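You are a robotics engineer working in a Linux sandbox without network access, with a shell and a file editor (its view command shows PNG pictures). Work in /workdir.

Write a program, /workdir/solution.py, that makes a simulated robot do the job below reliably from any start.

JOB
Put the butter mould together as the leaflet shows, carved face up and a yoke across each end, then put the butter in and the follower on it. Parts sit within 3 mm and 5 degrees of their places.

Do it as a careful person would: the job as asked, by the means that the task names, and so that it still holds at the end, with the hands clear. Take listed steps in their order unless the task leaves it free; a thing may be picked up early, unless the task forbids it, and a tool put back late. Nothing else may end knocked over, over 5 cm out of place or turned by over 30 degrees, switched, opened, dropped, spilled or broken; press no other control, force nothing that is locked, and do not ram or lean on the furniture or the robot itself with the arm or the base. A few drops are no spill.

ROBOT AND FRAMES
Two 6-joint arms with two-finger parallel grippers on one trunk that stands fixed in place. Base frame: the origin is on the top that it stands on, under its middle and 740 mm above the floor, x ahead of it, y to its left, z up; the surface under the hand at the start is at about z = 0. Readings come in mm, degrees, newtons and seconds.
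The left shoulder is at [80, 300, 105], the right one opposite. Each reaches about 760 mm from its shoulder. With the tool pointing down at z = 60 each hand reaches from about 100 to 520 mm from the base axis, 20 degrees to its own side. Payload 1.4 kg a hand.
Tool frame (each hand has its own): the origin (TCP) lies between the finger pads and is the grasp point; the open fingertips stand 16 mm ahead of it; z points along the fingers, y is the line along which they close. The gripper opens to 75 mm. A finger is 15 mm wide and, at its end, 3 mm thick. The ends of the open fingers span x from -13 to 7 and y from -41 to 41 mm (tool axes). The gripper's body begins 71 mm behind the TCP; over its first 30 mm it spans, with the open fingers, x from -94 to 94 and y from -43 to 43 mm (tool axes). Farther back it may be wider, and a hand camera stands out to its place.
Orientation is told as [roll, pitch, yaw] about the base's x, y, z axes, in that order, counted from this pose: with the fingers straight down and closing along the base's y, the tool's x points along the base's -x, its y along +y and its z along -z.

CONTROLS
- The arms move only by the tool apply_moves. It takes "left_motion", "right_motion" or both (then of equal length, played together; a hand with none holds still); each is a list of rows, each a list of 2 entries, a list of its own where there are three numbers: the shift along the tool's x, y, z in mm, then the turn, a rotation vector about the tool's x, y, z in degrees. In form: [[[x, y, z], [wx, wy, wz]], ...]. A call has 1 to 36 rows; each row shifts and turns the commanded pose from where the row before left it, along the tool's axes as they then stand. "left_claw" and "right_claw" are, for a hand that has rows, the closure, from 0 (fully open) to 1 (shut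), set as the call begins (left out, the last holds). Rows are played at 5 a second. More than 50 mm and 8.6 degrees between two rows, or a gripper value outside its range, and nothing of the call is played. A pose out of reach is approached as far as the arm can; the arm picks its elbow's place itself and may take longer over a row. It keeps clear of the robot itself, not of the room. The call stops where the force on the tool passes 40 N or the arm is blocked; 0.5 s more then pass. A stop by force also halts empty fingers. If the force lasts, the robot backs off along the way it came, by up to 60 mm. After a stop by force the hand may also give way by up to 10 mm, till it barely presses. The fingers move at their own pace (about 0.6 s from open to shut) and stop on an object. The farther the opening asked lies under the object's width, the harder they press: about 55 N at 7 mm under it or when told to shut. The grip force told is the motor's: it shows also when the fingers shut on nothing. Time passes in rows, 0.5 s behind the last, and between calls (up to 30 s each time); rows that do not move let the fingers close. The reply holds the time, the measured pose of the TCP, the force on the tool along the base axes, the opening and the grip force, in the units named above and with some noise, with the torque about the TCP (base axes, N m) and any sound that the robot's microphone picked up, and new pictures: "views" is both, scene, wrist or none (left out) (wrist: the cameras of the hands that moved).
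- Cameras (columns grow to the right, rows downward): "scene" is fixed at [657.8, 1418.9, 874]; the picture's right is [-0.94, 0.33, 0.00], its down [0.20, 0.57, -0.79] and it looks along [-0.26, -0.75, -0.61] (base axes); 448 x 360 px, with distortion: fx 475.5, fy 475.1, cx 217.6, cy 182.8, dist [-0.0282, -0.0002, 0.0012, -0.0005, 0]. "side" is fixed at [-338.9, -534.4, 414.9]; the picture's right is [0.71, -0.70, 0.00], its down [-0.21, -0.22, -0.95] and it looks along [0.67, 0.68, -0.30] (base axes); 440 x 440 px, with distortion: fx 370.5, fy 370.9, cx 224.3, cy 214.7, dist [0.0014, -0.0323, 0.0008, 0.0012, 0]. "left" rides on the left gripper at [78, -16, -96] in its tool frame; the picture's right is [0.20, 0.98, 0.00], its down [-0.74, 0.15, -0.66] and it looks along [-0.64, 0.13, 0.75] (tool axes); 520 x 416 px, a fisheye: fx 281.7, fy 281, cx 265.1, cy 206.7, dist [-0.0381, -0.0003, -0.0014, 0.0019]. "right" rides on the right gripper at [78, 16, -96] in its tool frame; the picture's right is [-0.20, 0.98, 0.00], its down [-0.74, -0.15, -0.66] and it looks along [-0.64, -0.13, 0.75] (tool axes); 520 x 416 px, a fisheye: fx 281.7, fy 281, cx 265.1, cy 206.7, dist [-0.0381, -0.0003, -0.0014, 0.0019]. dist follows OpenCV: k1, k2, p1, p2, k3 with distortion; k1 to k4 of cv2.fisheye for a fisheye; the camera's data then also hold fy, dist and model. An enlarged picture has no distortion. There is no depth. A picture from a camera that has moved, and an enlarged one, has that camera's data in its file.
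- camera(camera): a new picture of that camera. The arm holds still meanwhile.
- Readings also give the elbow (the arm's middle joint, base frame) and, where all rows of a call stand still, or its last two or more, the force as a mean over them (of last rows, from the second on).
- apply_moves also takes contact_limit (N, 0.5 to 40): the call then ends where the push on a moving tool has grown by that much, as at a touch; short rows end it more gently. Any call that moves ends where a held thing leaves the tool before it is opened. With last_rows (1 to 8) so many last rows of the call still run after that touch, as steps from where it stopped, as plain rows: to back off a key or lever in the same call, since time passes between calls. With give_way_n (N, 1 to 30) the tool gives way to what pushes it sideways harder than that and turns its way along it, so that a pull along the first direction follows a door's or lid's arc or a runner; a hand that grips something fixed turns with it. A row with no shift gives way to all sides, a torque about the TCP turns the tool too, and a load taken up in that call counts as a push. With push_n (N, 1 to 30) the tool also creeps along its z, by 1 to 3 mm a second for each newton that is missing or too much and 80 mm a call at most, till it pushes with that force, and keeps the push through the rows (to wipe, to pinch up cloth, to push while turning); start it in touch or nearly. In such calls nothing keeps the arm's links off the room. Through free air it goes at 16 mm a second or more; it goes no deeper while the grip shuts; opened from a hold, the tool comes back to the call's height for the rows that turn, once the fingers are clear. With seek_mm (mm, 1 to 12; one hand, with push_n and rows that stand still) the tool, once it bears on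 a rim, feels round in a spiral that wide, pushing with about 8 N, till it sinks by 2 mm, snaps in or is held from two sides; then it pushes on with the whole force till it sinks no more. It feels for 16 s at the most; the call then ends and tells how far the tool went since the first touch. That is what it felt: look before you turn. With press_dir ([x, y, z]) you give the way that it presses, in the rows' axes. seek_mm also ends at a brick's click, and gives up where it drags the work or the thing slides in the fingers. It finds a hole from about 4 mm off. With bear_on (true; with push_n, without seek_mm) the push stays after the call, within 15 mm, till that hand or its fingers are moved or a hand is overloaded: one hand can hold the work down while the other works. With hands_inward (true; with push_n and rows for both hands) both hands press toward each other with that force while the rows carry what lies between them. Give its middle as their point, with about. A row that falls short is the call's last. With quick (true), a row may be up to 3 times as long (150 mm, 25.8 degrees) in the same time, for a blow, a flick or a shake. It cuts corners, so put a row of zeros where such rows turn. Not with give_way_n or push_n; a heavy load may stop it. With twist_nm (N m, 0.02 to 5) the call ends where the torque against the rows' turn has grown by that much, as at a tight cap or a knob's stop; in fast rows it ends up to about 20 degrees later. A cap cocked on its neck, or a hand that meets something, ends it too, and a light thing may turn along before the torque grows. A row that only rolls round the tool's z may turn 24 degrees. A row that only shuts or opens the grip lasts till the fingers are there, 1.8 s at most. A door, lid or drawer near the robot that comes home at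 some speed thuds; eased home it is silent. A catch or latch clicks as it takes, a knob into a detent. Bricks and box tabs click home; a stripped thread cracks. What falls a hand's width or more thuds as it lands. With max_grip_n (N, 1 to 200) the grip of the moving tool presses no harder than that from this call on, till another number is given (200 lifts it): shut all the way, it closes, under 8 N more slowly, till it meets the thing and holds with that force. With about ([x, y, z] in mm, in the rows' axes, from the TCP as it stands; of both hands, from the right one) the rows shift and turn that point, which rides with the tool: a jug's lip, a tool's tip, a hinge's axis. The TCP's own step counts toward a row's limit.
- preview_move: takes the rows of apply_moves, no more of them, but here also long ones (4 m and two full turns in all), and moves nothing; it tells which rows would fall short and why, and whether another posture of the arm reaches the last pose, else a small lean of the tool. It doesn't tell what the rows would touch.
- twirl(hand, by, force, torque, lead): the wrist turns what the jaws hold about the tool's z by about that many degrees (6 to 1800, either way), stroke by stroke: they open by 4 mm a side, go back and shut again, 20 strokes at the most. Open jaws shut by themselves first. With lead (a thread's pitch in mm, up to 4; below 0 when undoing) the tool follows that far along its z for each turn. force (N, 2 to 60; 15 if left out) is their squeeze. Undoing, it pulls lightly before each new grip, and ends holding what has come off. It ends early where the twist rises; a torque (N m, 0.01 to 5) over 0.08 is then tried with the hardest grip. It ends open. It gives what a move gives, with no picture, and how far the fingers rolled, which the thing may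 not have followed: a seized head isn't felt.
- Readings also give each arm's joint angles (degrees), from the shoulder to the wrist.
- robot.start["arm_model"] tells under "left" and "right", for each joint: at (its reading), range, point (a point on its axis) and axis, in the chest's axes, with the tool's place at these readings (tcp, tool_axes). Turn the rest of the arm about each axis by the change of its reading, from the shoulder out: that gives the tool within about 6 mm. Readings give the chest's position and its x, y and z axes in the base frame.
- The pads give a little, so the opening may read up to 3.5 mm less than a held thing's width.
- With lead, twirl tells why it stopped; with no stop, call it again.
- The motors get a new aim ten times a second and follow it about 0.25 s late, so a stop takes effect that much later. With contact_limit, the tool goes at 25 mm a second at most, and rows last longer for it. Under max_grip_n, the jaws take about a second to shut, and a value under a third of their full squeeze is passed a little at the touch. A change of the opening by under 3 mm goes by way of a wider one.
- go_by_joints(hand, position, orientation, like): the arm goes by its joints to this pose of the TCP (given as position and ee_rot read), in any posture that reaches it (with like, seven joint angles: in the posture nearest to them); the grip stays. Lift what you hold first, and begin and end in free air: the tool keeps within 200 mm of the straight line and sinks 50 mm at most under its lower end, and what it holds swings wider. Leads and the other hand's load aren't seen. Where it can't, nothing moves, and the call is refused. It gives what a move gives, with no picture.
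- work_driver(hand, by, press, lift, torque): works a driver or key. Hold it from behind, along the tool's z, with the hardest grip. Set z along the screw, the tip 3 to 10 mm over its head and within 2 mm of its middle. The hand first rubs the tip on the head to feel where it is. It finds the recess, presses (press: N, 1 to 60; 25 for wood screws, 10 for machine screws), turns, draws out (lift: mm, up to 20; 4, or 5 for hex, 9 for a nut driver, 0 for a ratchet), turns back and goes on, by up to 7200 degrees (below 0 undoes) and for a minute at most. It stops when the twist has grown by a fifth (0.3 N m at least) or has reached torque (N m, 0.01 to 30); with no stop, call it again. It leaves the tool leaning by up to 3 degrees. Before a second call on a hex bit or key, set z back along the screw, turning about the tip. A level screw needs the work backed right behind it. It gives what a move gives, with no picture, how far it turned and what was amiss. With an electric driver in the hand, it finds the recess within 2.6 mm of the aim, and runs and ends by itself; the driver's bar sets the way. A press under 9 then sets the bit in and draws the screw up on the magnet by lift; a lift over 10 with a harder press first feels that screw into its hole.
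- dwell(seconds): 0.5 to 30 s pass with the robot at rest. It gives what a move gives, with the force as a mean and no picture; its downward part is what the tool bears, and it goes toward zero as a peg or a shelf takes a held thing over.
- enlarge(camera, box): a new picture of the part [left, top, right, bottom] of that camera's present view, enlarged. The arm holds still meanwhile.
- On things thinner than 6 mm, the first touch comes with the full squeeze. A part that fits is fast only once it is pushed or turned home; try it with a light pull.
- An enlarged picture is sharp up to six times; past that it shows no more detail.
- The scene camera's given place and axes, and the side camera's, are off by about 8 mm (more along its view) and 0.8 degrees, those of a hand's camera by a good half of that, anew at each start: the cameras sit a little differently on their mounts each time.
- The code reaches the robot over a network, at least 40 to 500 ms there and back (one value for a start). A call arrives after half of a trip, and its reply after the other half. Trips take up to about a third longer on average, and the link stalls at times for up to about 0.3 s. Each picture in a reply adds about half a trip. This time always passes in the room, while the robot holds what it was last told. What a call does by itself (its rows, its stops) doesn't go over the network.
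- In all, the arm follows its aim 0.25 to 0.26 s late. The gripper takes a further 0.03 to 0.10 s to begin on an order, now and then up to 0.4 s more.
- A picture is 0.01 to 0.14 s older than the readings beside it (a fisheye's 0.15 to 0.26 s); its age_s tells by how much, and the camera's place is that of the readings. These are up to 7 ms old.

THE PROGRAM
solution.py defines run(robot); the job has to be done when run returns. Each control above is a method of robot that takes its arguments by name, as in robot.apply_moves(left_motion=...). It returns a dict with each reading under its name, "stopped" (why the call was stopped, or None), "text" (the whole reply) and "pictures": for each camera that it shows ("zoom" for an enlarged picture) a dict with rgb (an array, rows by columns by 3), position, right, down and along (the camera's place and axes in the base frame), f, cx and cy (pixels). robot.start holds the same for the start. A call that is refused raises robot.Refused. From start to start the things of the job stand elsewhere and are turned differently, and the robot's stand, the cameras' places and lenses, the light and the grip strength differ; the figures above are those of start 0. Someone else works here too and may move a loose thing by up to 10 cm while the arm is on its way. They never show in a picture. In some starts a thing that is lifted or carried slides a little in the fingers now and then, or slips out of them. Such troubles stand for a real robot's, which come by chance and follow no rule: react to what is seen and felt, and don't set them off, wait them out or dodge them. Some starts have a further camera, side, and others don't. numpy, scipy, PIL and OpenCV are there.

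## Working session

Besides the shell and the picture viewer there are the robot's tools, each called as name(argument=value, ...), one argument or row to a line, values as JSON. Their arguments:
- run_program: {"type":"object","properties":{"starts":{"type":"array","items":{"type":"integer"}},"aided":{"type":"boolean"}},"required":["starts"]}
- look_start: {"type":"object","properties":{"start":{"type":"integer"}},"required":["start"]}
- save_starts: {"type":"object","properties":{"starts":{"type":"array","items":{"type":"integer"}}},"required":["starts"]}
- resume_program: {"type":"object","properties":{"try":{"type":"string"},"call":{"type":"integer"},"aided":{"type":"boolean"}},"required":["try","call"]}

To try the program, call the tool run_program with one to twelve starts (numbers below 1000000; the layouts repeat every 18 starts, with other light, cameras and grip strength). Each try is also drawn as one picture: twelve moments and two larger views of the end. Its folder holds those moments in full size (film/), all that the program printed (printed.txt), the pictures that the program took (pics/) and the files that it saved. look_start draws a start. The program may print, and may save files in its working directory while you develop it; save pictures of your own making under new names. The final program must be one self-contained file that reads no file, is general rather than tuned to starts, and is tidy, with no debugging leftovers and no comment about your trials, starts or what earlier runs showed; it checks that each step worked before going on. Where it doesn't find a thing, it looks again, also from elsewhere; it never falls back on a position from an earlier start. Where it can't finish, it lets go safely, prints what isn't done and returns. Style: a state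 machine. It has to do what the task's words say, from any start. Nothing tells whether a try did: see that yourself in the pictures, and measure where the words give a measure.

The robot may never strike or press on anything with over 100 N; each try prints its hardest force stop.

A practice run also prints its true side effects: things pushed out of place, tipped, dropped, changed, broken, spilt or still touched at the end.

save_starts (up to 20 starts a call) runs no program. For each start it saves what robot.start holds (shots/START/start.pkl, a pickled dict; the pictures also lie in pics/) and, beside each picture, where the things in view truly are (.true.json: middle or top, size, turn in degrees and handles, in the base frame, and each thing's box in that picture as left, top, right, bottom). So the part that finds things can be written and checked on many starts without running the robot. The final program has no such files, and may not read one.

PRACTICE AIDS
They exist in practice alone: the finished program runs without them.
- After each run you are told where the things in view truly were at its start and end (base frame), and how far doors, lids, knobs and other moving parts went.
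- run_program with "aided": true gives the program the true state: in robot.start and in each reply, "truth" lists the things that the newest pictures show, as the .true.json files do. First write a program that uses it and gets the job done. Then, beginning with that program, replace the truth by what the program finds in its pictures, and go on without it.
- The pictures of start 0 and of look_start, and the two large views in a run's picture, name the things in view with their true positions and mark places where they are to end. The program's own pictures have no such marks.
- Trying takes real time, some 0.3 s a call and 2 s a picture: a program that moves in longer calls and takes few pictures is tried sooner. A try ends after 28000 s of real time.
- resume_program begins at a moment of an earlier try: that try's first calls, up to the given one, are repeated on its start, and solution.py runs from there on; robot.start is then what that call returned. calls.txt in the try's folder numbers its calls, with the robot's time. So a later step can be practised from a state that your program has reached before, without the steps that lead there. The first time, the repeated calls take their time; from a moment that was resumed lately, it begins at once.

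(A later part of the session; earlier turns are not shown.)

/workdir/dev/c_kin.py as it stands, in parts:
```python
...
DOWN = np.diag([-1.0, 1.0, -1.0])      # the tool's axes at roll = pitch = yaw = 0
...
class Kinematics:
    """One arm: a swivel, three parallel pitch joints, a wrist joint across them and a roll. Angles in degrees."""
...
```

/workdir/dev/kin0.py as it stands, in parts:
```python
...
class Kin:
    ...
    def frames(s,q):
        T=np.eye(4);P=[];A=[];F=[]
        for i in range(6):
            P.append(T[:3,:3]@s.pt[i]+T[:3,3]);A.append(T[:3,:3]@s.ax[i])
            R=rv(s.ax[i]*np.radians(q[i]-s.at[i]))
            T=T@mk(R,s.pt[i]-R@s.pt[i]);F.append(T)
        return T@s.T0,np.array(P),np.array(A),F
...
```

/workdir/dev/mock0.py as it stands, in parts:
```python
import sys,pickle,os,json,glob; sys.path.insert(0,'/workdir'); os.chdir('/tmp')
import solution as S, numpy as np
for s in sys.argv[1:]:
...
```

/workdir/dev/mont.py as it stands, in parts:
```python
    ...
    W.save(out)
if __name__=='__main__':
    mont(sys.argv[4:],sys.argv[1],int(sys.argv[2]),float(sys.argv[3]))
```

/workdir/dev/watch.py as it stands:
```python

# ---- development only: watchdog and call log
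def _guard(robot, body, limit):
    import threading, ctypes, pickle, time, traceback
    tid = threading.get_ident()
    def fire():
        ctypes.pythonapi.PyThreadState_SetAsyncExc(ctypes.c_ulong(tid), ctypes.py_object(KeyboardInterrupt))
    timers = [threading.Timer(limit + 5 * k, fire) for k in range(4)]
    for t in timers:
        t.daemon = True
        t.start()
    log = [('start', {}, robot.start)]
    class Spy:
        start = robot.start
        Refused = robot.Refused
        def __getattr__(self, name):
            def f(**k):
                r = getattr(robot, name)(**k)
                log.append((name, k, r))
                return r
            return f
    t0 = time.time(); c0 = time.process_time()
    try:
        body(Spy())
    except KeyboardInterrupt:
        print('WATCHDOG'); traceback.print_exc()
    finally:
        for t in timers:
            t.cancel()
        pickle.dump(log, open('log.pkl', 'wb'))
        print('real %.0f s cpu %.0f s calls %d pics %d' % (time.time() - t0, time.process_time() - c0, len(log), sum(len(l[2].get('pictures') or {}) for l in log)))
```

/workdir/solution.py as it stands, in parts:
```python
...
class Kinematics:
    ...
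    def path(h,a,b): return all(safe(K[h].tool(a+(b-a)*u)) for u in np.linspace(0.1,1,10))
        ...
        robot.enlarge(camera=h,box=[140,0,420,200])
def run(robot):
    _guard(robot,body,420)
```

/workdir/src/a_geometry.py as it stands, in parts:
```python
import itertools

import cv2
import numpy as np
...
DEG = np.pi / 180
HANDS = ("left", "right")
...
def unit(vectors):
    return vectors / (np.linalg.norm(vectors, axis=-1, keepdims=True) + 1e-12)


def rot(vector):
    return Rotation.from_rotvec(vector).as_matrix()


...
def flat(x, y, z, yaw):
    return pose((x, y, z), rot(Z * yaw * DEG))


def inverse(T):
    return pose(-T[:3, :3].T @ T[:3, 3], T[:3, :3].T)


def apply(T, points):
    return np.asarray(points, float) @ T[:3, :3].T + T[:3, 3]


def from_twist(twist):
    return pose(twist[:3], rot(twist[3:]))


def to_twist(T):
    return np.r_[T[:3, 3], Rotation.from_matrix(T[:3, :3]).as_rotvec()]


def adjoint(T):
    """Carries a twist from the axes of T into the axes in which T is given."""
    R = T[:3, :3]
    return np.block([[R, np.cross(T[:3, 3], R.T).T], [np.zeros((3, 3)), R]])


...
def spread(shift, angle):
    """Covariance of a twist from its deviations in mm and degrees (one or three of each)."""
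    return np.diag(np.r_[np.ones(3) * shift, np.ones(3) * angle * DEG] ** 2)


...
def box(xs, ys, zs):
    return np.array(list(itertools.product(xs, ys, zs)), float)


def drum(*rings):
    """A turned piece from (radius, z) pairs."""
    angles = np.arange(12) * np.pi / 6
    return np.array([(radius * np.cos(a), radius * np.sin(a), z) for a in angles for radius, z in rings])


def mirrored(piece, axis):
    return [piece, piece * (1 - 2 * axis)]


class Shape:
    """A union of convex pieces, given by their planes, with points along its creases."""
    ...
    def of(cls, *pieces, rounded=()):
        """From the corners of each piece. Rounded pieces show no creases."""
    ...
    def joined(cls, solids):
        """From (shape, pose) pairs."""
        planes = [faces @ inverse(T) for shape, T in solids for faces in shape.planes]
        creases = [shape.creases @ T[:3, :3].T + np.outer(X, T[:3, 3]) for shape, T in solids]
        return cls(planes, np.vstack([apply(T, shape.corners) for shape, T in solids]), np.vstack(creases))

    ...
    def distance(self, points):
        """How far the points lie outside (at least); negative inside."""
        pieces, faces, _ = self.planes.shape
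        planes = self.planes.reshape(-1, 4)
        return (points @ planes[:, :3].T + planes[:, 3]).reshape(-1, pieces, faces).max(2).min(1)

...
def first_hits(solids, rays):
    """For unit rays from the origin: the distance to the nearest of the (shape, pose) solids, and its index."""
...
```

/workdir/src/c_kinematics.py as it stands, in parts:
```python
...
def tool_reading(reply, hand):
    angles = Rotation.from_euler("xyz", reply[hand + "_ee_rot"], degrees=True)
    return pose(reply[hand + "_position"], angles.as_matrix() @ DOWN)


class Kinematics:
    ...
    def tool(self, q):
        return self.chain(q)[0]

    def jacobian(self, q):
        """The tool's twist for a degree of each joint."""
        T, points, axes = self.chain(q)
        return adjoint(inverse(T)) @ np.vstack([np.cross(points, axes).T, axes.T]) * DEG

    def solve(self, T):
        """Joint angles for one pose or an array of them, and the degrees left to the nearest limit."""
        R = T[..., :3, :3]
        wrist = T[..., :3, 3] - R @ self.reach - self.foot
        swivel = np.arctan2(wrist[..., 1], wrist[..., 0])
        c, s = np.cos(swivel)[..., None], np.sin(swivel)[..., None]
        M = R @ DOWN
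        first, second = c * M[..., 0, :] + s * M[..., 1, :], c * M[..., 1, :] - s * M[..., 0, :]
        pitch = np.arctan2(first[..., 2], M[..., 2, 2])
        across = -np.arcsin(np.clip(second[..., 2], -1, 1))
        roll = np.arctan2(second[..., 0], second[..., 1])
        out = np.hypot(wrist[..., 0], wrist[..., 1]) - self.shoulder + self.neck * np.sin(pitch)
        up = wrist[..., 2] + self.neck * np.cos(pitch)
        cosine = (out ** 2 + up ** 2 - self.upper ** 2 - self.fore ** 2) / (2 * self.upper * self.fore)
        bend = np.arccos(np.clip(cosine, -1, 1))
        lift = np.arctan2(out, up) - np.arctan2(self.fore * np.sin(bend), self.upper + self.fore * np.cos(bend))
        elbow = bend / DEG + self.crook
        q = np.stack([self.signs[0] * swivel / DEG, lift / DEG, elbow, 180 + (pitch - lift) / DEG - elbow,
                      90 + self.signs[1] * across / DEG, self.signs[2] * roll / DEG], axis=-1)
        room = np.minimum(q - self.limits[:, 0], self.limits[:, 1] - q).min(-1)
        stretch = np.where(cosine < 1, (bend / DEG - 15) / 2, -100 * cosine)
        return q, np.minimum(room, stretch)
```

View /workdir/dev/m1.png

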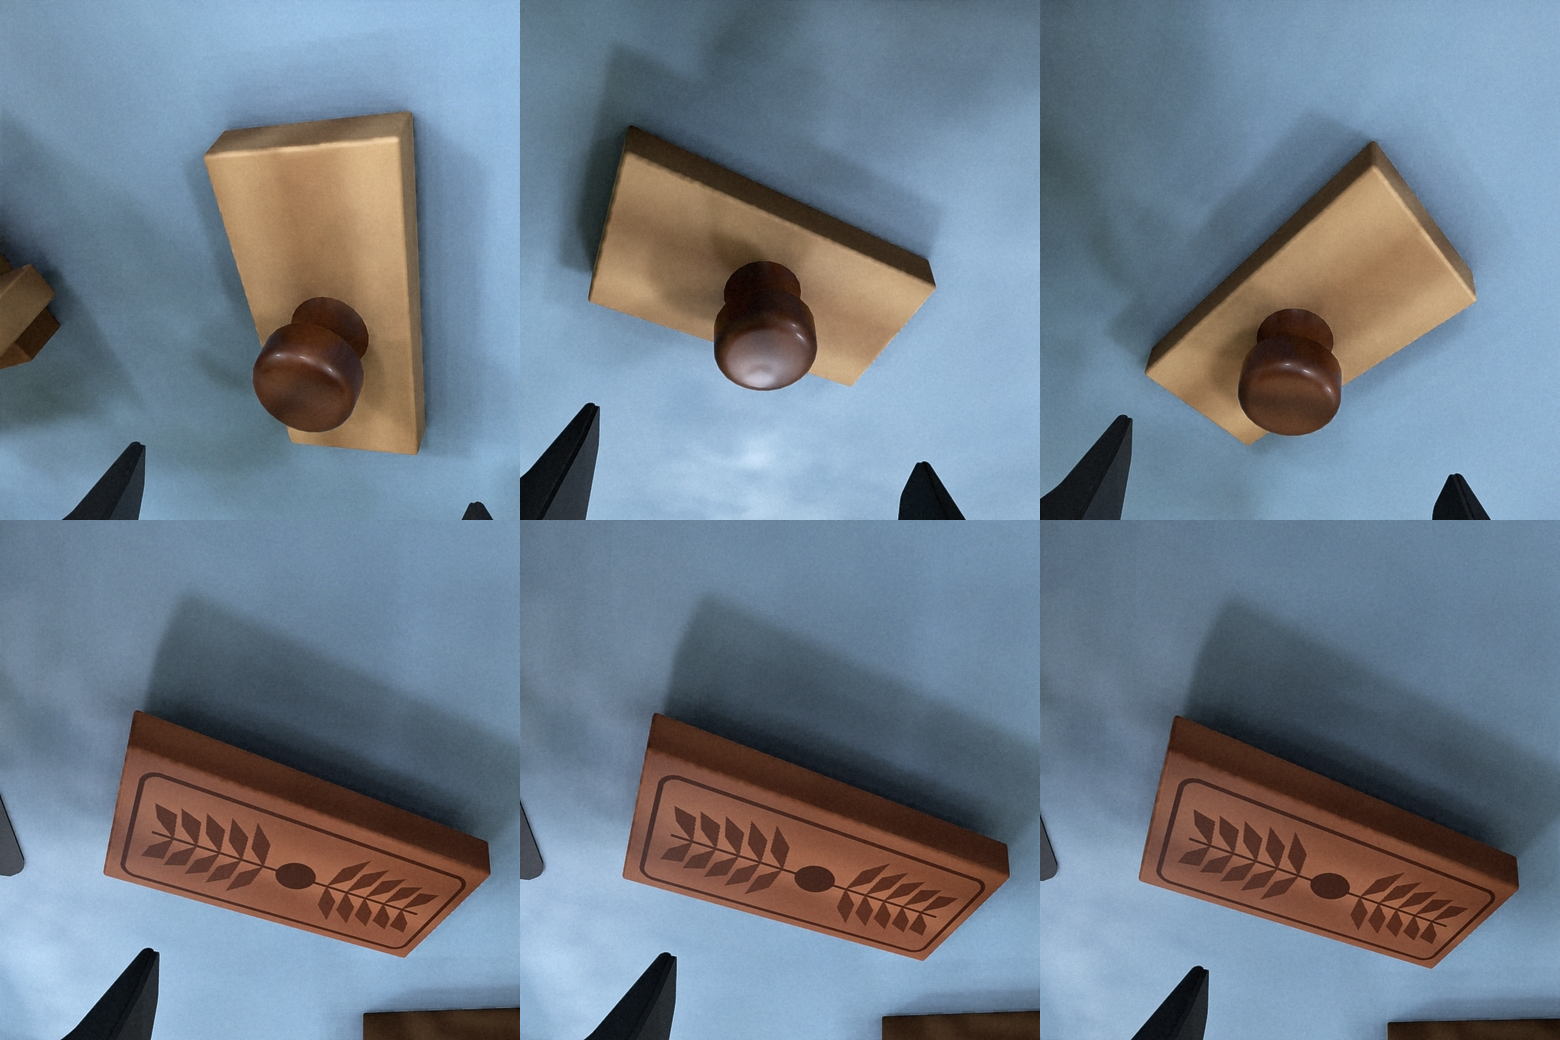

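```bash
cd /workdir/src; cat > b_things.py <<'E'


# ---------------------------------------------------------------- the things of the job
# A thing's origin lies under its middle, with x along its length and z up as it sits in the mould.

def base_shape():
    top = (10, 22)
    return Shape.of(box((-115, 115), (-65, 65), (0, 10)), box((-30.7, 30.7), (-12.8, 12.8), (10, 15)),
                    *mirrored(box((-115, 115), (37.8, 65), top), Y), *mirrored(box((90.7, 115), (-37.8, 37.8), top), X),
                    *mirrored(box((-90.7, 90.7), (12.8, 24.5), top), Y), *mirrored(box((30.7, 90.7), (-12.8, 12.8), top), X))


def side_board_shape():
    """Its dados are on the -y face, its notches in the top edge."""
    spans = [(49.6, 60.8, -1, 67), (60.8, 66.5, -6, 67), (66.5, 81.9, -6, 60), (81.9, 90, -6, 67)]
    ends = [piece for near, far, face, top in spans for piece in mirrored(box((near, far), (face, 6), (0, top)), X)]
    return Shape.of(box((-49.6, 49.6), (-6, 6), (0, 67)), *ends)


def end_board_shape():
    outline = [(20, 56)] + [(10 + 10 * np.cos(a * DEG), 62 + 10 * np.sin(a * DEG)) for a in (0, 30, 60, 90)]
    tab = np.array([(side * x, y, z) for x, z in outline for side in (1, -1) for y in (-5, 5)])
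    return Shape.of(box((-29.5, 29.5), (-5, 5), (0, 56)), tab)


def holder_shape(length, width, slot, slot_width):
    xs = (-length / 2, length / 2)
    inner, outer = slot - slot_width / 2, slot + slot_width / 2
    return Shape.of(box(xs, (-width / 2, width / 2), (0, 8)), box(xs, (-inner, inner), (8, 22)),
                    *mirrored(box(xs, (outer, width / 2), (8, 22)), Y))


@dataclass(eq=False)
class Kind:
    name: str
    shape: Shape
    colour: str
    seats: tuple = ()       # its places on the base: for each, the poses in which it may sit there
    rack: tuple = ()        # for a holder: the kind it holds, and where


def both_ways(x, y, z, yaw):
    return flat(x, y, z, yaw), flat(x, y, z, yaw + 180)


BASE = Kind("base", base_shape(), "wood")
PRINT = Kind("print block", Shape.of(box((-49, 49), (-24.5, 24.5), (5, 19)), box((-30, 30), (-12.2, 12.2), (0, 5))), "red",
             seats=(both_ways(0, 0, 17, 0),))
SIDE = Kind("side board", side_board_shape(), "wood", seats=((flat(0, 31.1, 10, 0),), (flat(0, -31.1, 10, 180),)))
END = Kind("end board", end_board_shape(), "wood", seats=(both_ways(55.2, 0, 22, 90), both_ways(-55.2, 0, 22, 90)))
YOKE = Kind("yoke", Shape.of(box((-51, 51), (-7, 7), (15, 32)), *mirrored(box((38.5, 51), (-7, 7), (0, 15)), X)), "dark",
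            seats=(both_ways(74.2, 0, 55, 90), both_ways(-74.2, 0, 55, 90)))
BUTTER = Kind("butter", Shape.of(box((-48, 48), (-23.5, 23.5), (0, 36))), "yellow", seats=(both_ways(0, 0, 36, 0),))
FOLLOWER = Kind("follower", Shape.of(box((-49, 49), (-24.5, 24.5), (0, 12)),
                                     rounded=[drum((12, 12), (9, 26)), drum((13, 26), (14, 30), (14, 39), (10, 42))]),
                "wood", seats=(both_ways(0, 0, 72, 0),))
SIDE_HOLDER = Kind("side board holder", holder_shape(140, 104, 32, 13.4), "wood",
                   rack=(SIDE, (flat(0, 32, 8, 0), flat(0, -32, 8, 180))))
END_HOLDER = Kind("end board holder", holder_shape(50, 100, 30, 11.4), "wood",
                  rack=(END, (flat(0, 30, 8, 0), flat(0, -30, 8, 180))))
LEAFLET_ORDER = [PRINT, SIDE, SIDE, END, END, YOKE, YOKE, BUTTER, FOLLOWER]


# ---------------------------------------------------------------- the hand, in the tool's axes

TIP = 16
FINGER_SECTIONS = [(16, -6, 0, 2.65), (-10.7, -29.3, 1.3, 7.45), (-48, -62, 3.2, 22.9), (-71, -84, 4, 24)]  # z, back, inner, outer
FINGER_PIECES = [np.vstack([box((back, 7), (inner, outer), (z,)) for z, back, inner, outer in pair])
                 for pair in zip(FINGER_SECTIONS, FINGER_SECTIONS[1:])]
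FINGERS = {side: Shape.of(*[piece * (1, side, 1) for piece in FINGER_PIECES]) for side in (1, -1)}
PALM = Shape.of(box((-94, 9), (-62, 62), (-101, -68)), box((-80, -8), (-40, 40), (-240, -101)))
CAMERA_CASE = Shape.of(box((55, 100), (-38, 38), (-128, -82)))


def finger_solids(opening):
    return [(shape, pose((0, side * opening / 2, 0))) for side, shape in FINGERS.items()]
E
cat > d_vision.py <<'E'


# ---------------------------------------------------------------- pictures

RANDOM = np.random.default_rng(0)


class Lens:
    """A hand's fisheye. Points are in the camera's axes: right, down, along."""

    def __init__(self, data):
        self.focal, self.centre = np.array([data["f"], data["fy"]]), np.array([data["cx"], data["cy"]])
        self.bend = np.r_[data["dist"][::-1], 1]
        self.size = data["rgb"].shape[1::-1]

    def project(self, points):
        off_axis = np.hypot(points[..., 0], points[..., 1]) + 1e-9
        angle = np.arctan2(off_axis, points[..., 2])
        scale = angle * np.polyval(self.bend, np.minimum(angle, 1.3) ** 2) / off_axis
        return points[..., :2] * scale[..., None] * self.focal + self.centre

    def rays(self, pixels):
        offset = (pixels - self.centre) / self.focal
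        angle = bent = np.linalg.norm(offset, axis=1)
        for _ in range(4):
            angle = bent / np.polyval(self.bend, angle ** 2)
        return np.column_stack([unit(offset) * np.sin(angle)[:, None], np.cos(angle)])

    def clear_view(self, solids):
        """For each pixel, how many pixels it lies from the rim of the picture and from these solids."""
        width, height = self.size[0] // 4, self.size[1] // 4
        pixels = np.mgrid[:width, :height].T.reshape(-1, 2) * 4 + 1.5
        free = (first_hits(solids, self.rays(pixels))[1] < 0) & (np.linalg.norm(pixels - self.centre, axis=1) < 278)
        free = cv2.resize(free.reshape(height, width).astype(np.uint8), self.size, interpolation=cv2.INTER_NEAREST)
        return cv2.distanceTransform(np.pad(free, 1), cv2.DIST_L2, 3)[1:-1, 1:-1]


def lookup(layer, pixels):
    """The layer's values at a two-dimensional array of pixels; zero outside."""
    return cv2.remap(layer, np.asarray(pixels, np.float32), None, cv2.INTER_LINEAR)


@dataclass
class Fit:
    pose: np.ndarray
    information: np.ndarray     # of a twist of that pose, from the edges alone
    pull: np.ndarray            # what the edges still ask for at that pose
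    quality: float              # the share of the visible creases that the picture shows


class Picture:
    """Fits solid models to the edges in one picture of a hand's camera."""

    def __init__(self, rgb, lens, clear):
        self.lens, self.clear = lens, clear
        self.image = cv2.GaussianBlur(rgb.astype(np.float32), (0, 0), 0.7)
        self.slopes = [cv2.Sobel(self.image, cv2.CV_32F, *order, ksize=3, scale=1 / 8) for order in ((1, 0), (0, 1))]
        self.soft = cv2.GaussianBlur(self.image, (0, 0), 0.8)
        self.warmth = (self.soft[..., 0] - self.soft[..., 2]) / (self.soft.sum(2) + 20)
        self.darkness = 0.25 * np.log(110 / (self.soft.mean(2) + 10))

    def shows(self, points, margin=3):
        return lookup(self.clear, self.lens.project(points)[None])[0] > margin

    def _creases_in_view(self, shape, T, others, most):
        """Pixels on visible creases, their normals, how a twist moves them, and on which side the background lies."""
        points = apply(T, shape.points)
        chosen = RANDOM.permutation(np.flatnonzero(self.shows(points)))[:2 * most]
        solids = [(shape, T), *others]
        chosen = chosen[first_hits(solids, unit(points[chosen]))[0] > np.linalg.norm(points[chosen], axis=1) - 0.6][:most]
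        points = points[chosen]
        pixels = self.lens.project(points)
        along = unit(self.lens.project(points + 0.1 * shape.tangents[chosen] @ T[:3, :3].T) - pixels)
        normals = along[:, ::-1] * (-1, 1)
        shifts = np.einsum("kij,ij->ik", self.lens.project(points + 0.01 * T[:3, :3].T[:, None]) - pixels, normals) * 100
        behind, ahead = (first_hits(solids, self.lens.rays(pixels + step * normals))[1] < 0 for step in (-1.5, 1.5))
        return pixels, normals, np.hstack([shifts, np.cross(shape.points[chosen], shifts)]), 1 * behind - 1 * ahead

    def _edges_across(self, pixels, normals, outline, offsets, cue):
        """Along each normal: the edge strength, and how well an edge there would suit. The cue is high on the thing."""
        across, along = normals[:, None], normals[:, None, ::-1] * (-1, 1)
        line = pixels[:, None] + across * offsets[:, None]
        slope = np.stack([sum(lookup(s, line + step * along) for step in (-1.5, 0, 1.5)) / 3 for s in self.slopes], -1)
        strength, aslant = (np.linalg.norm((slope * way[:, :, None]).sum(3), axis=2) for way in (across, along))
        contrast = np.maximum(strength - aslant, 0) / (lookup(self.image, line).mean(2) + 30)
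        rise = (lookup(cue, line + 2.5 * across) - lookup(cue, line - 2.5 * across)) * outline[:, None]
        suits = np.where(outline[:, None], np.clip(rise / 0.12, 0, 1), 0.6 * np.clip(lookup(cue, line) / 0.05, 0, 1))
        return strength, suits * contrast ** 2 / (contrast ** 2 + 0.04 ** 2)

    def _search(self, shape, T, covariance, others, cue):
        """The best pose within the covariance, by rounds of ever narrower random draws."""
        pixels, normals, J, outline = self._creases_in_view(shape, T, others, 250)
        if len(pixels) < 20:
            return T
        reach = int(min(70, 3 * np.sqrt(((J @ covariance) * J).sum(1).max()) + 3))
        suits = self._edges_across(pixels, normals, outline, np.arange(-reach, reach + 1.0), cue)[1]
        mean, scatter, stiffness = np.zeros(6), covariance, np.linalg.inv(covariance)
        for _ in range(9):
            blur = 0.35 * np.sqrt(((J @ scatter) * J).sum(1).mean())
            if blur < 0.15:
                break
            layer = cv2.GaussianBlur(maximum_filter1d(suits, 2 * int(blur / 2) + 1, axis=1), (0, 1), max(0.7 * blur, 0.4))
            draws = RANDOM.multivariate_normal(mean, scatter, 1200, check_valid="ignore")
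            columns = np.clip(np.rint(draws @ J.T) + reach, 0, 2 * reach).astype(int)
            score = 100 * layer[np.arange(len(J)), columns].mean(1) - 0.25 * ((draws @ stiffness) * draws).sum(1)
            best = draws[np.argsort(-score)[:50]]
            mean, scatter = best.mean(0), 1.2 * np.cov(best.T) + 0.1 * scatter
        return T @ from_twist(mean)

    def fit(self, shape, expected, covariance, others=(), dark=False):
        """The pose of a wooden, yellow or dark thing near the expected one; None if too little of it is in view."""
        cue = self.darkness if dark else self.warmth
        T = self._search(shape, expected, covariance, others, cue)
        T = self._search(shape, T, covariance / 9, others, cue)
        stiffness, offsets = np.linalg.inv(covariance), np.arange(-6, 6.1, 0.5)
        for width in (2.5, 1.5, 1.0):
            pixels, normals, J, outline = self._creases_in_view(shape, T, others, 500)
            if len(pixels) < 20:
                return None
            strength, suits = self._edges_across(pixels, normals, outline, offsets, cue)
            before, at, after = strength[:, :-2], strength[:, 1:-1], strength[:, 2:]
            peaks = ((at > before) & (at >= after)) * suits[:, 1:-1]
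            places = offsets[1:-1] + 0.5 * np.clip(0.5 * (before - after) / (before - 2 * at + after - 1e-6), -0.5, 0.5)
            step, drift, rows = np.zeros(6), to_twist(inverse(expected) @ T), np.arange(len(J))
            for _ in range(5):
                weights = peaks * np.exp(-0.5 * ((places - (J @ step)[:, None]) / width) ** 2)
                best = weights.argmax(1)
                weight, found = weights[rows, best], places[rows, best]
                information, pull = (J.T * weight) @ J / 2, J.T @ (weight * found) / 2
                step = np.linalg.solve(information + stiffness, pull - stiffness @ drift)
            T = T @ from_twist(step)
        return Fit(T, information, pull - information @ step, (weight > 0.2).mean())
E
cat > e_belief.py <<'E'


# ---------------------------------------------------------------- what is believed

class Frame:
    """A pose within a parent frame, or within the base frame. Six numbers of the belief are its error."""

    parent = local = span = None

    def lineage(self):
        return (self.parent.lineage() if self.parent else []) + [self]

    def pose(self):
        return self.parent.pose() @ self.local if self.parent else self.local

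    def basis(self):
        return np.eye(6)

    def nudge(self, error):
        self.local = self.local @ from_twist(error)


class Linkage(Frame):
    """The tool as the joints carry it. Its error is how far each joint stands from its reading."""

    def __init__(self, kinematics):
        self.kinematics, self.readings, self.offsets = kinematics, np.zeros(6), np.zeros(6)

    def basis(self):
        return self.kinematics.jacobian(self.readings + self.offsets)

    def nudge(self, error):
        self.offsets = self.offsets + error
        self.local = self.kinematics.tool(self.readings + self.offsets)


class Belief:
    """An iterated Kalman filter over a tree of frames: it calibrates the arms while it locates the things."""

    def __init__(self):
        self.frames, self.covariance = [], np.zeros((0, 0))

    def place(self, frame, parent, local, covariance):
        """Sets a frame anew and forgets what was known of it."""
        if frame.span is None:
            frame.span = slice(len(self.covariance), len(self.covariance) + 6)
            self.frames.append(frame)
            self.covariance = np.pad(self.covariance, (0, 6))
        frame.parent, frame.local = parent, local
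        self.loosen(frame, covariance, keep=0)

    def loosen(self, frame, covariance, keep=1):
        self.covariance[frame.span] *= keep
        self.covariance[:, frame.span] *= keep
        self.covariance[frame.span, frame.span] += covariance

    def _relation(self, frame, viewer):
        J = np.zeros((6, len(self.covariance)))
        for sign, end in ((1, frame), (-1, viewer)):
            for link in end.lineage():
                J[:, link.span] += sign * adjoint(link.pose()) @ link.basis()
        return inverse(viewer.pose()) @ frame.pose(), adjoint(inverse(frame.pose())) @ J

    def expect(self, frame, viewer):
        """The frame's pose in the viewer's axes, and its covariance."""
        T, J = self._relation(frame, viewer)
        return T, J @ self.covariance @ J.T

    def fuse(self, frame, viewer, fit, noise):
        damping = np.linalg.inv(np.eye(6) + fit.information @ noise)
        information, pull = damping @ fit.information, damping @ fit.pull
        total = np.zeros(len(self.covariance))
        for _ in range(3):
            T, J = self._relation(frame, viewer)
            shared = self.covariance @ J.T
            gain = shared @ np.linalg.inv(np.eye(6) + information @ J @ shared)
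            step = gain @ (pull - information @ (to_twist(inverse(fit.pose) @ T) - J @ total)) - total
            for each in self.frames:
                each.nudge(step[each.span])
            total += step
        self.covariance -= gain @ information @ shared.T
        self.covariance = (self.covariance + self.covariance.T) / 2
E
python3 - <<'E'
s=open('/workdir/src/a_geometry.py').read()
s=s.replace('import itertools\n','import itertools\nfrom dataclasses import dataclass\n')
open('/workdir/src/a_geometry.py','w').write(s)
s=open('/workdir/src/c_kinematics.py').read()
s=s.replace('''    def solve(self, T):
        """Joint angles for one pose or an array of them, and the degrees left to the nearest limit."""''','''    def solve(self, T, offsets=0):
        """Joint angles, less the offsets, for one pose or an array of them, and the degrees left to the nearest limit."""''')
s=s.replace('''self.signs[2] * roll / DEG], axis=-1)
''','''self.signs[2] * roll / DEG], axis=-1) - offsets
''')
open('/workdir/src/c_kinematics.py','w').write(s)
E
cd ../dev; cp ../src/a_geometry.py /tmp/a.py; cat > build.py <<'E'
import glob,sys
def source(dev=None):
    s=''.join(open(f).read() for f in sorted(glob.glob('/workdir/src/*.py')))
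    if dev:
        s=s.replace('\ndef run(robot):','\ndef _run(robot):')+open('/workdir/dev/watch.py').read()+open(f'/workdir/dev/{dev}').read()
    return s
if __name__=='__main__':
    s=source(sys.argv[1] if len(sys.argv)>1 else None); compile(s,'solution','exec'); open('/workdir/solution.py','w').write(s); print(len(s.splitlines()),'lines')
E
cat > lib.py <<'E'
import os
for v in('OMP_NUM_THREADS','OPENBLAS_NUM_THREADS'): os.environ[v]='1'
import sys,pickle,time,glob,json
sys.path.insert(0,'/workdir/dev')
import build
open('/workdir/dev/_all.py','w').write(build.source())
from _all import *
cv2.setNumThreads(1)
np.set_printoptions(precision=2,suppress=True,linewidth=190)
def tile(ims,out,cols=2):
    h=max(i.shape[0] for i in ims); w=max(i.shape[1] for i in ims); rows=-(-len(ims)//cols)
    W=np.zeros((rows*h,cols*w,3),np.uint8)
    for k,i in enumerate(ims): W[k//cols*h:k//cols*h+i.shape[0],k%cols*w:k%cols*w+i.shape[1]]=i
    cv2.imwrite(out,W[...,::-1])
def overlay(pic,rgb,items,scale=1.5,gain=1.3):
    im=cv2.resize(np.clip(rgb*gain,0,255).astype(np.uint8),None,fx=scale,fy=scale,interpolation=cv2.INTER_CUBIC)
    for k,(sh,T) in enumerate(items):
        for p in pic._creases_in_view(sh,T,[x for j,x in enumerate(items) if j!=k],3000)[0]:
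            x,y=((p+0.5)*scale-0.5).round().astype(int); im[y,x]=(0,255,0)
    return im
def tw(T): return to_twist(T)/[1,1,1,DEG,DEG,DEG]
def truth(s):
    th={}
    for f in glob.glob(f'/workdir/shots/{s%18}/pics/*.true.json'):
        for t in json.load(open(f))['things']: th[(t['name'],tuple(t['centre']))]=t
    return list(th.values())
E
cat > t1.py <<'E'
t0=__import__('time').time()
from lib import *
print('import %.1f'%(time.time()-t0))
for s in range(18):
    st=pickle.load(open(f'/workdir/shots/{s}/start.pkl','rb')); o=[]
    for h in HANDS:
        p=st['pictures'][h]; L=Lens(p); C=pose(p['position'],Rotation.from_matrix(np.column_stack([p['right'],p['down'],p['along']])).as_matrix())
        M=inverse(tool_reading(st,h))@C
        pic=Picture(p['rgb'],L,L.clear_view([(Shape.of(box((-94,9),(-70,70),(-101,-42))),inverse(M))]))
        sh=Shape.joined(finger_solids(st[h+'_grip_width']))
        t0=time.time(); A=adjoint(M); 
        fs=[pic.fit(sh,inverse(M),A@spread(5,0.5)@A.T,dark=True) for _ in range(2)]
        o.append(' '.join('q%.2f %s'%(f.quality,(M@f.pose)[:3,3].round(1)) for f in fs))
    print(s,' | '.join(o),'%.2f'%(time.time()-t0))
E
timeout 200 python3 t1.py
```

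```text
import 2.8
0 q0.89 [ 0.7 -0.1  4.3] q0.89 [ 0.7 -0.1  4.3] | q0.67 [2.4 3.2 0. ] q0.67 [2.4 3.2 0. ] 0.20
1 q0.88 [0.5 5.3 1.3] q0.88 [0.5 5.3 1.3] | q0.85 [-1.9 -2.   5.5] q0.85 [-1.9 -2.   5.5] 0.23
2 q0.87 [ 1.9 -0.2 -3.6] q0.87 [ 1.9 -0.2 -3.6] | q0.89 [-2.7  3.6  7.2] q0.89 [-2.7  3.6  7.2] 0.18
3 q0.92 [ 1.5 -2.4 -4.1] q0.92 [ 1.5 -2.4 -4.1] | q0.75 [ 5.1  3.8 -0.3] q0.75 [ 5.1  3.8 -0.3] 0.19
4 q0.93 [-2.2 -2.1  5.3] q0.93 [-2.2 -2.1  5.3] | q0.79 [ 0.6 -4.6  1.7] q0.79 [ 0.6 -4.6  1.7] 0.21
5 q0.83 [ 6.5 -2.3  0.6] q0.83 [ 6.5 -2.3  0.6] | q0.83 [ 3.5 -2.9  2.1] q0.83 [ 3.5 -2.9  2.1] 0.23
6 q0.85 [-1.   2.2 -6.8] q0.85 [-1.   2.2 -6.9] | q0.86 [ 4.7  5.9 -9. ] q0.86 [ 4.7  5.9 -9. ] 0.22
7 q0.84 [0.6 3.6 4.1] q0.84 [0.6 3.6 4.1] | q0.91 [-0.4  0.1 -4. ] q0.91 [-0.4  0.1 -4. ] 0.22
8 q0.84 [ 4.1  3.6 -4.7] q0.84 [ 4.1  3.6 -4.7] | q0.88 [-1.2  0.6 -5.7] q0.88 [-1.2  0.6 -5.7] 0.21
9 q0.75 [-3.2  4.7 -2.1] q0.75 [-3.2  4.7 -2.1] | q0.88 [-1.1 -0.7 -0.1] q0.88 [-1.1 -0.7 -0.1] 0.20
10 q0.84 [ 8.9 -2.3 -2. ] q0.84 [ 8.9 -2.3 -2. ] | q0.91 [ 7.4  2.2 -2.3] q0.91 [ 7.4  2.2 -2.3] 0.21
11 q0.83 [-0.5 -0.9 -5.2] q0.83 [-0.5 -0.9 -5.2] | q0.82 [-7.4  4.5 -1. ] q0.82 [-7.4  4.5 -1. ] 0.23
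12 q0.83 [-4.4 -4.5 -0.5] q0.83 [-4.4 -4.5 -0.5] | q0.89 [-1.8 -5.9 -0.2] q0.90 [-1.8 -5.9 -0.2] 0.22
13 q0.86 [-1.7  4.8  4.4] q0.86 [-1.7  4.8  4.4] | q0.95 [4.4 4.  2.4] q0.94 [4.4 4.  2.4] 0.24
14 q0.91 [ 3.2 -2.7 -5.9] q0.91 [ 3.2 -2.7 -5.9] | q0.91 [ 4.1 -0.5 -3.4] q0.91 [ 4.1 -0.5 -3.4] 0.22
15 q0.88 [-2.4  2.5  3. ] q0.88 [-2.4  2.5  3. ] | q0.79 [-10.3  -2.3   6.9] q0.79 [-10.3  -2.3   6.9] 0.21
16 q0.86 [-1.2 -1.   1.2] q0.86 [-1.2 -1.   1.2] | q0.90 [-2.4  0.8  1.4] q0.90 [-2.4  0.8  1.4] 0.21
17 q0.82 [-10.6   1.8   4.5] q0.82 [-10.6   1.8   4.5] | q0.95 [-4.6 -0.2  2.1] q0.95 [-4.6 -0.2  2.1] 0.18
```

```bash
cd /workdir/src; cat > f_arm.py <<'E'


# ---------------------------------------------------------------- an arm

WOBBLE = spread(1.2, 0.25)      # what steady joint offsets leave unexplained of the tool's pose
WIDEST = 75
STILL = [[0, 0, 0], [0, 0, 0]]


class Setback(Exception):
    """A step did not go as planned."""


def surface_points(shape, spacing):
    """Points over a shape's surface, about so far apart."""
    lattice = box(*(np.linspace(a, b, int((b - a) / spacing) + 2) for a, b in zip(shape.low, shape.high)))
    depth = shape.distance(lattice)
    return np.vstack([lattice[(depth > -spacing / 2) & (depth < 0.01)], shape.points[::int(spacing / 3)], shape.corners])


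FINGER_POINTS = surface_points(FINGERS[1], 7)
BODY_POINTS = np.vstack([surface_points(PALM, 18), surface_points(CAMERA_CASE, 18)])


def hand_points(opening):
    finger = FINGER_POINTS + (0, opening / 2, 0)
    return np.vstack([finger, finger * (1, -1, 1), BODY_POINTS])


class Arm:
    """Moves one arm through joint readings, and keeps its frames in the belief up to date."""

    def __init__(self, robot, belief, hand):
        self.robot, self.belief, self.hand = robot, belief, hand
        self.kinematics = Kinematics(robot.start, hand)
        self.linkage, self.tool, self.camera = Linkage(self.kinematics), Frame(), Frame()
        self.command = self.reading = tool_reading(robot.start, hand)
        self.held, self.calibrated = None, False
        self.shot = robot.start["pictures"][hand]
        self.lens = Lens(self.shot)
        axes = Rotation.from_matrix(np.column_stack([self.shot[way] for way in ("right", "down", "along")]))
        belief.place(self.linkage, None, self.reading, np.eye(6) * 2.2 ** 2)
        belief.place(self.tool, self.linkage, np.eye(4), WOBBLE)
        belief.place(self.camera, self.tool, inverse(self.reading) @ pose(self.shot["position"], axes.as_matrix()), spread(5, 0.45))
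        self.note(robot.start)

    @property
    def joints(self):
        return self.linkage.readings

    def note(self, reply):
        reading = tool_reading(reply, self.hand)
        moved = to_twist(inverse(self.reading) @ reading)
        keep = np.exp(-np.linalg.norm(moved * (1, 1, 1, 200, 200, 200)) / 250)
        self.belief.loosen(self.tool, (1 - keep ** 2) * WOBBLE, keep)
        self.tool.local = from_twist(keep * to_twist(self.tool.local))
        self.reading, self.opening = reading, reply[self.hand + "_grip_width"]
        self.linkage.readings = self.kinematics.solve(reading)[0]
        self.linkage.nudge(0)
        self.shot = (reply.get("pictures") or {}).get(self.hand)

    def solve(self, T):
        """The joint readings at which the tool truly stands at T, and the room left to the limits."""
        return self.kinematics.solve(T @ inverse(self.tool.local), self.linkage.offsets)

    def tool_at(self, joints):
        return self.kinematics.tool(joints + self.linkage.offsets) @ self.tool.local

    def steps(self, waypoints, pace):
        """Poses to command along straight lines between the joint waypoints, at most pace mm apart."""
        poses = []
        for a, b in zip(waypoints, waypoints[1:]):
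            probes = [self.kinematics.tool(q) for q in np.linspace(a, b, 7)]
            moves = np.array([to_twist(inverse(A) @ B) for A, B in zip(probes, probes[1:])]) * 6
            shift, swing = np.linalg.norm(moves[:, :3], axis=1).max(), np.linalg.norm(moves[:, 3:], axis=1).max()
            count = int(np.ceil(max(shift / pace, swing / DEG / min(pace / 4, 7.5), 1e-9)))
            poses += [self.kinematics.tool(q) for q in np.linspace(a, b, count + 1)[1:]]
        return poses

    @staticmethod
    def rows(poses):
        twists = [to_twist(inverse(A) @ B) for A, B in zip(poses, poses[1:])]
        return [[twist[:3].tolist(), (twist[3:] / DEG).tolist()] for twist in twists]

    def play(self, poses, opening=None, look=False, **options):
        """Commands the poses, one a row. Raises a Setback where the arm is stopped or falls short."""
        if opening is not None:
            options[self.hand + "_claw"] = float(np.clip(1 - opening / WIDEST, 0, 1))
        poses = list(poses) or [self.command]
        poses += poses[-1:] * (2 if look else 0)
        for first in range(0, len(poses), 36):
            part = poses[first:first + 36]
            options[self.hand + "_motion"] = self.rows([self.command] + part)
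            reply = self.robot.apply_moves(views="wrist" if look and first + 36 >= len(poses) else "none", **options)
            self.command = part[-1]
            self.note(reply)
            trouble = reply["stopped"] or next((key for key in reply if "out of reach" in key), None)
            if trouble:
                self.command = self.reading
                raise Setback(f"the {self.hand} arm was stopped: {trouble}")

    def travel(self, waypoints, pace=40, **options):
        """Goes through free air. A command that has come to lie far from the reading is set back onto it."""
        self.play(self.steps([self.kinematics.solve(self.command)[0], *waypoints], pace), **options)
        lead = to_twist(inverse(self.reading) @ self.command)
        if np.linalg.norm(lead[:3]) > 7 or np.linalg.norm(lead[3:]) > 3 * DEG:
            self.command = self.reading

    def picture(self):
        """The picture from where the arm stands. The fingers in it tell where the camera sits."""
        if self.shot is None:
            self.note(self.robot.camera(camera=self.hand))
        if not self.calibrated and self.opening > 60:
            expected, covariance = self.belief.expect(self.tool, self.camera)
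            roots = Shape.of(box((-94, 9), (-70, 70), (-101, -42)))
            picture = Picture(self.shot["rgb"], self.lens, self.lens.clear_view([(roots, expected)]))
            fit = picture.fit(Shape.joined(finger_solids(self.opening)), expected, covariance, dark=True)
            if fit and fit.quality > 0.6:
                self.belief.fuse(self.tool, self.camera, fit, spread(0.4, 0.5))
                self.calibrated = True
        return Picture(self.shot["rgb"], self.lens, self.clear_view(self.opening))

    def clear_view(self, opening):
        tool = inverse(self.camera.local)
        return self.lens.clear_view([(shape, tool @ T) for shape, T in [*finger_solids(opening), (PALM, np.eye(4))]])
E
cat > ../dev/survey1.py <<'E'

def body(robot):
    import os; print(os.getcwd())
    B=Belief(); arms=[Arm(robot,B,h) for h in HANDS]
    hp=hand_points(10); hull=hp[ConvexHull(hp).vertices]
    for a in arms: a.picture()
    park={a.hand:a.kinematics.solve(pose((0,0,0))@flat(*a.kinematics.foot[:2],0,50*np.sign(a.kinematics.foot[1]))@pose((250,0,190),rot(Y*-20*DEG)@DOWN))[0] for a in arms}
    def safe(a,q):
        P=apply(a.tool_at(q),hull); return P[:,2].min()>108 and (P[:,0]-0.3*P[:,2]).max()<470
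    for a in arms: a.travel([a.joints+[0,-8,0,0,0,0],park[a.hand]],opening=8)
    cells=box(np.arange(20,560,40),np.arange(-660,900,40),[15]); feet=np.array([a.kinematics.foot[:2] for a in arms])
    d=np.linalg.norm(cells[:,None,:2]-feet,axis=2).min(1); need=(d>90)*(d<560)*np.where(cells[:,0]>90,1,.4)*np.where(cells[:,1]>-480,1,.3)
    for a in arms:
        n=12000; foot=a.kinematics.foot; az=RANDOM.uniform(-100,100,n)*DEG; r=RANDOM.uniform(200,480,n)
        T=np.tile(np.eye(4),(n,1,1)); T[:,:3,3]=np.column_stack([foot[0]+r*np.cos(az),foot[1]+r*np.sin(az),RANDOM.uniform(130,330,n)])
        T[:,:3,:3]=rot(RANDOM.normal(0,0.45,(n,3))*(1,1,0))@rot(np.outer(RANDOM.uniform(-np.pi,np.pi,n),Z))@DOWN
        q,room=a.solve(T); P=np.einsum('nij,kj->nki',T[:,:3,:3],hull)+T[:,None,:3,3]
        ok=(room>6)&(P[...,2].min(1)>125)&((P[...,0]-0.3*P[...,2]).max(1)<450)&(np.linalg.norm(P[...,:2]-foot[:2],axis=2).min(1)>110)&(np.linalg.norm(P[...,:2]-(20,0),axis=2).min(1)>130)&((P[...,1]*np.sign(foot[1])).min(1)>-120)
        q,C=q[ok][:1200],T[ok][:1200]@a.camera.local
        v=np.einsum('nji,nkj->nki',C[:,:3,:3],cells-C[:,None,:3,3]); dist=np.linalg.norm(v,axis=2)
        vis=np.clip(lookup(a.clear_view(8),a.lens.project(v))*dist/282/70,0,1)**2*np.clip((600-dist)/150,0,1)*np.clip((C[:,2,3,None]/dist-0.5)/0.2,0,1)
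        for k in range(7):
            sc=vis@need; sc=sc/(1+np.abs(q-a.joints).max(1)/250)
            for i in np.argsort(-sc)[:30]:
                mid=(a.joints+q[i])/2+[0,-12,-5,-10,0,0]
                path=next((p for p in([q[i]],[mid,q[i]]) if all(safe(a,u) and a.solve(a.tool_at(u))[1]>2 for s,e in zip([a.joints]+p,p) for u in np.linspace(s,e,10)[1:])),None)
                if path: break
            if not path: break
            try: a.travel(path,look=True)
            except Setback as e: print(e)
            print(a.hand,ok.sum(),q[i].round(0),'gain %.0f left %.0f'%(vis[i]@need,need.sum())) if k==6 else 0; need=need*(1-0.85*vis[i])
        a.travel([(a.joints+park[a.hand])/2+[0,-12,-5,-10,0,0],park[a.hand]])
def run(robot):
    _guard(robot,body,420)
E
cd ../dev; cat mock0.py; python3 build.py survey1.py
```

```text
import sys,pickle,os,json,glob; sys.path.insert(0,'/workdir'); os.chdir('/tmp')
import solution as S, numpy as np
for s in sys.argv[1:]:
  class R:
    Refused=RuntimeError
    start=pickle.load(open(f'/workdir/shots/{s}/start.pkl','rb'))
    start['truth']=list({(t['name'],tuple(t['centre'])):t for f in glob.glob(f'/workdir/shots/{s}/pics/*.true.json') for t in json.load(open(f))['things']}.values())
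    def __getattr__(s,n):
        def f(**k):
            if n=='apply_moves':
              for h in('left','right'):
                for row in k.get(h+'_motion',[]): assert np.linalg.norm(row[0])<50 and np.linalg.norm(row[1])<8.6,row
            return {'text':''} if n=='preview_move' else s.start
        return f
  try: S.run(R())
  except AssertionError as e: print('ASSERT',str(e)[:200])
727 lines
```

```bash
cd /workdir/dev; cat > mock1.py <<'E'
import os
for v in('OMP_NUM_THREADS','OPENBLAS_NUM_THREADS'): os.environ[v]='1'
import sys,pickle,json,glob; sys.path.insert(0,'/workdir'); os.chdir('/tmp')
import solution as S, numpy as np
from scipy.spatial.transform import Rotation
for s in sys.argv[1:]:
  st=pickle.load(open(f'/workdir/shots/{s}/start.pkl','rb'))
  class R:
    Refused=RuntimeError; start=st; cmd={h:S.tool_reading(st,h) for h in S.HANDS}; w={h:75 for h in S.HANDS}; t=0; K={h:S.Kinematics(st,h) for h in S.HANDS}
    def __getattr__(s,n):
        def f(**k):
            r=dict(st,stopped=None,text='every row is in reach',pictures={})
            for h in S.HANDS:
                if n=='apply_moves' and h+'_motion' in k:
                    assert 0<len(k[h+'_motion'])<=36; R.t+=len(k[h+'_motion'])/5+.8
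                    for a,b in k[h+'_motion']:
                        assert np.linalg.norm(a)<50 and np.linalg.norm(b)<8.6,(a,b)
                        s.cmd[h]=s.cmd[h]@S.from_twist(np.r_[a,np.array(b)*S.DEG]); assert s.K[h].solve(s.cmd[h])[1]>0
                    if h+'_claw' in k: s.w[h]=75*(1-k[h+'_claw'])
                    if k.get('views')=='wrist': r['pictures'][h]=st['pictures'][h]
                if n=='camera': r['pictures']=st['pictures']
                T=s.cmd[h]; r[h+'_position']=T[:3,3]; r[h+'_ee_rot']=Rotation.from_matrix(T[:3,:3]@S.DOWN).as_euler('xyz',degrees=True); r[h+'_grip_width']=s.w[h]
            return r
        return f
  S.run(R()); print('sim time %.0f'%R.t)
E
timeout 200 python3 mock1.py 0 3
```

```text
/tmp
left 860 [-39.  -4.  94.  76.  62.  92.] gain 13 left 116
right 860 [-13.  -7.  89.  78.  62.  93.] gain 3 left 25
real 3 s cpu 3 s calls 19 pics 18
sim time 59
/tmp
left 858 [-19.  -5. 113.  77. 135. -93.] gain 17 left 107
right 853 [-30.   3.  82.  81.  74.  80.] gain 3 left 19
real 3 s cpu 3 s calls 19 pics 18
sim time 66
```

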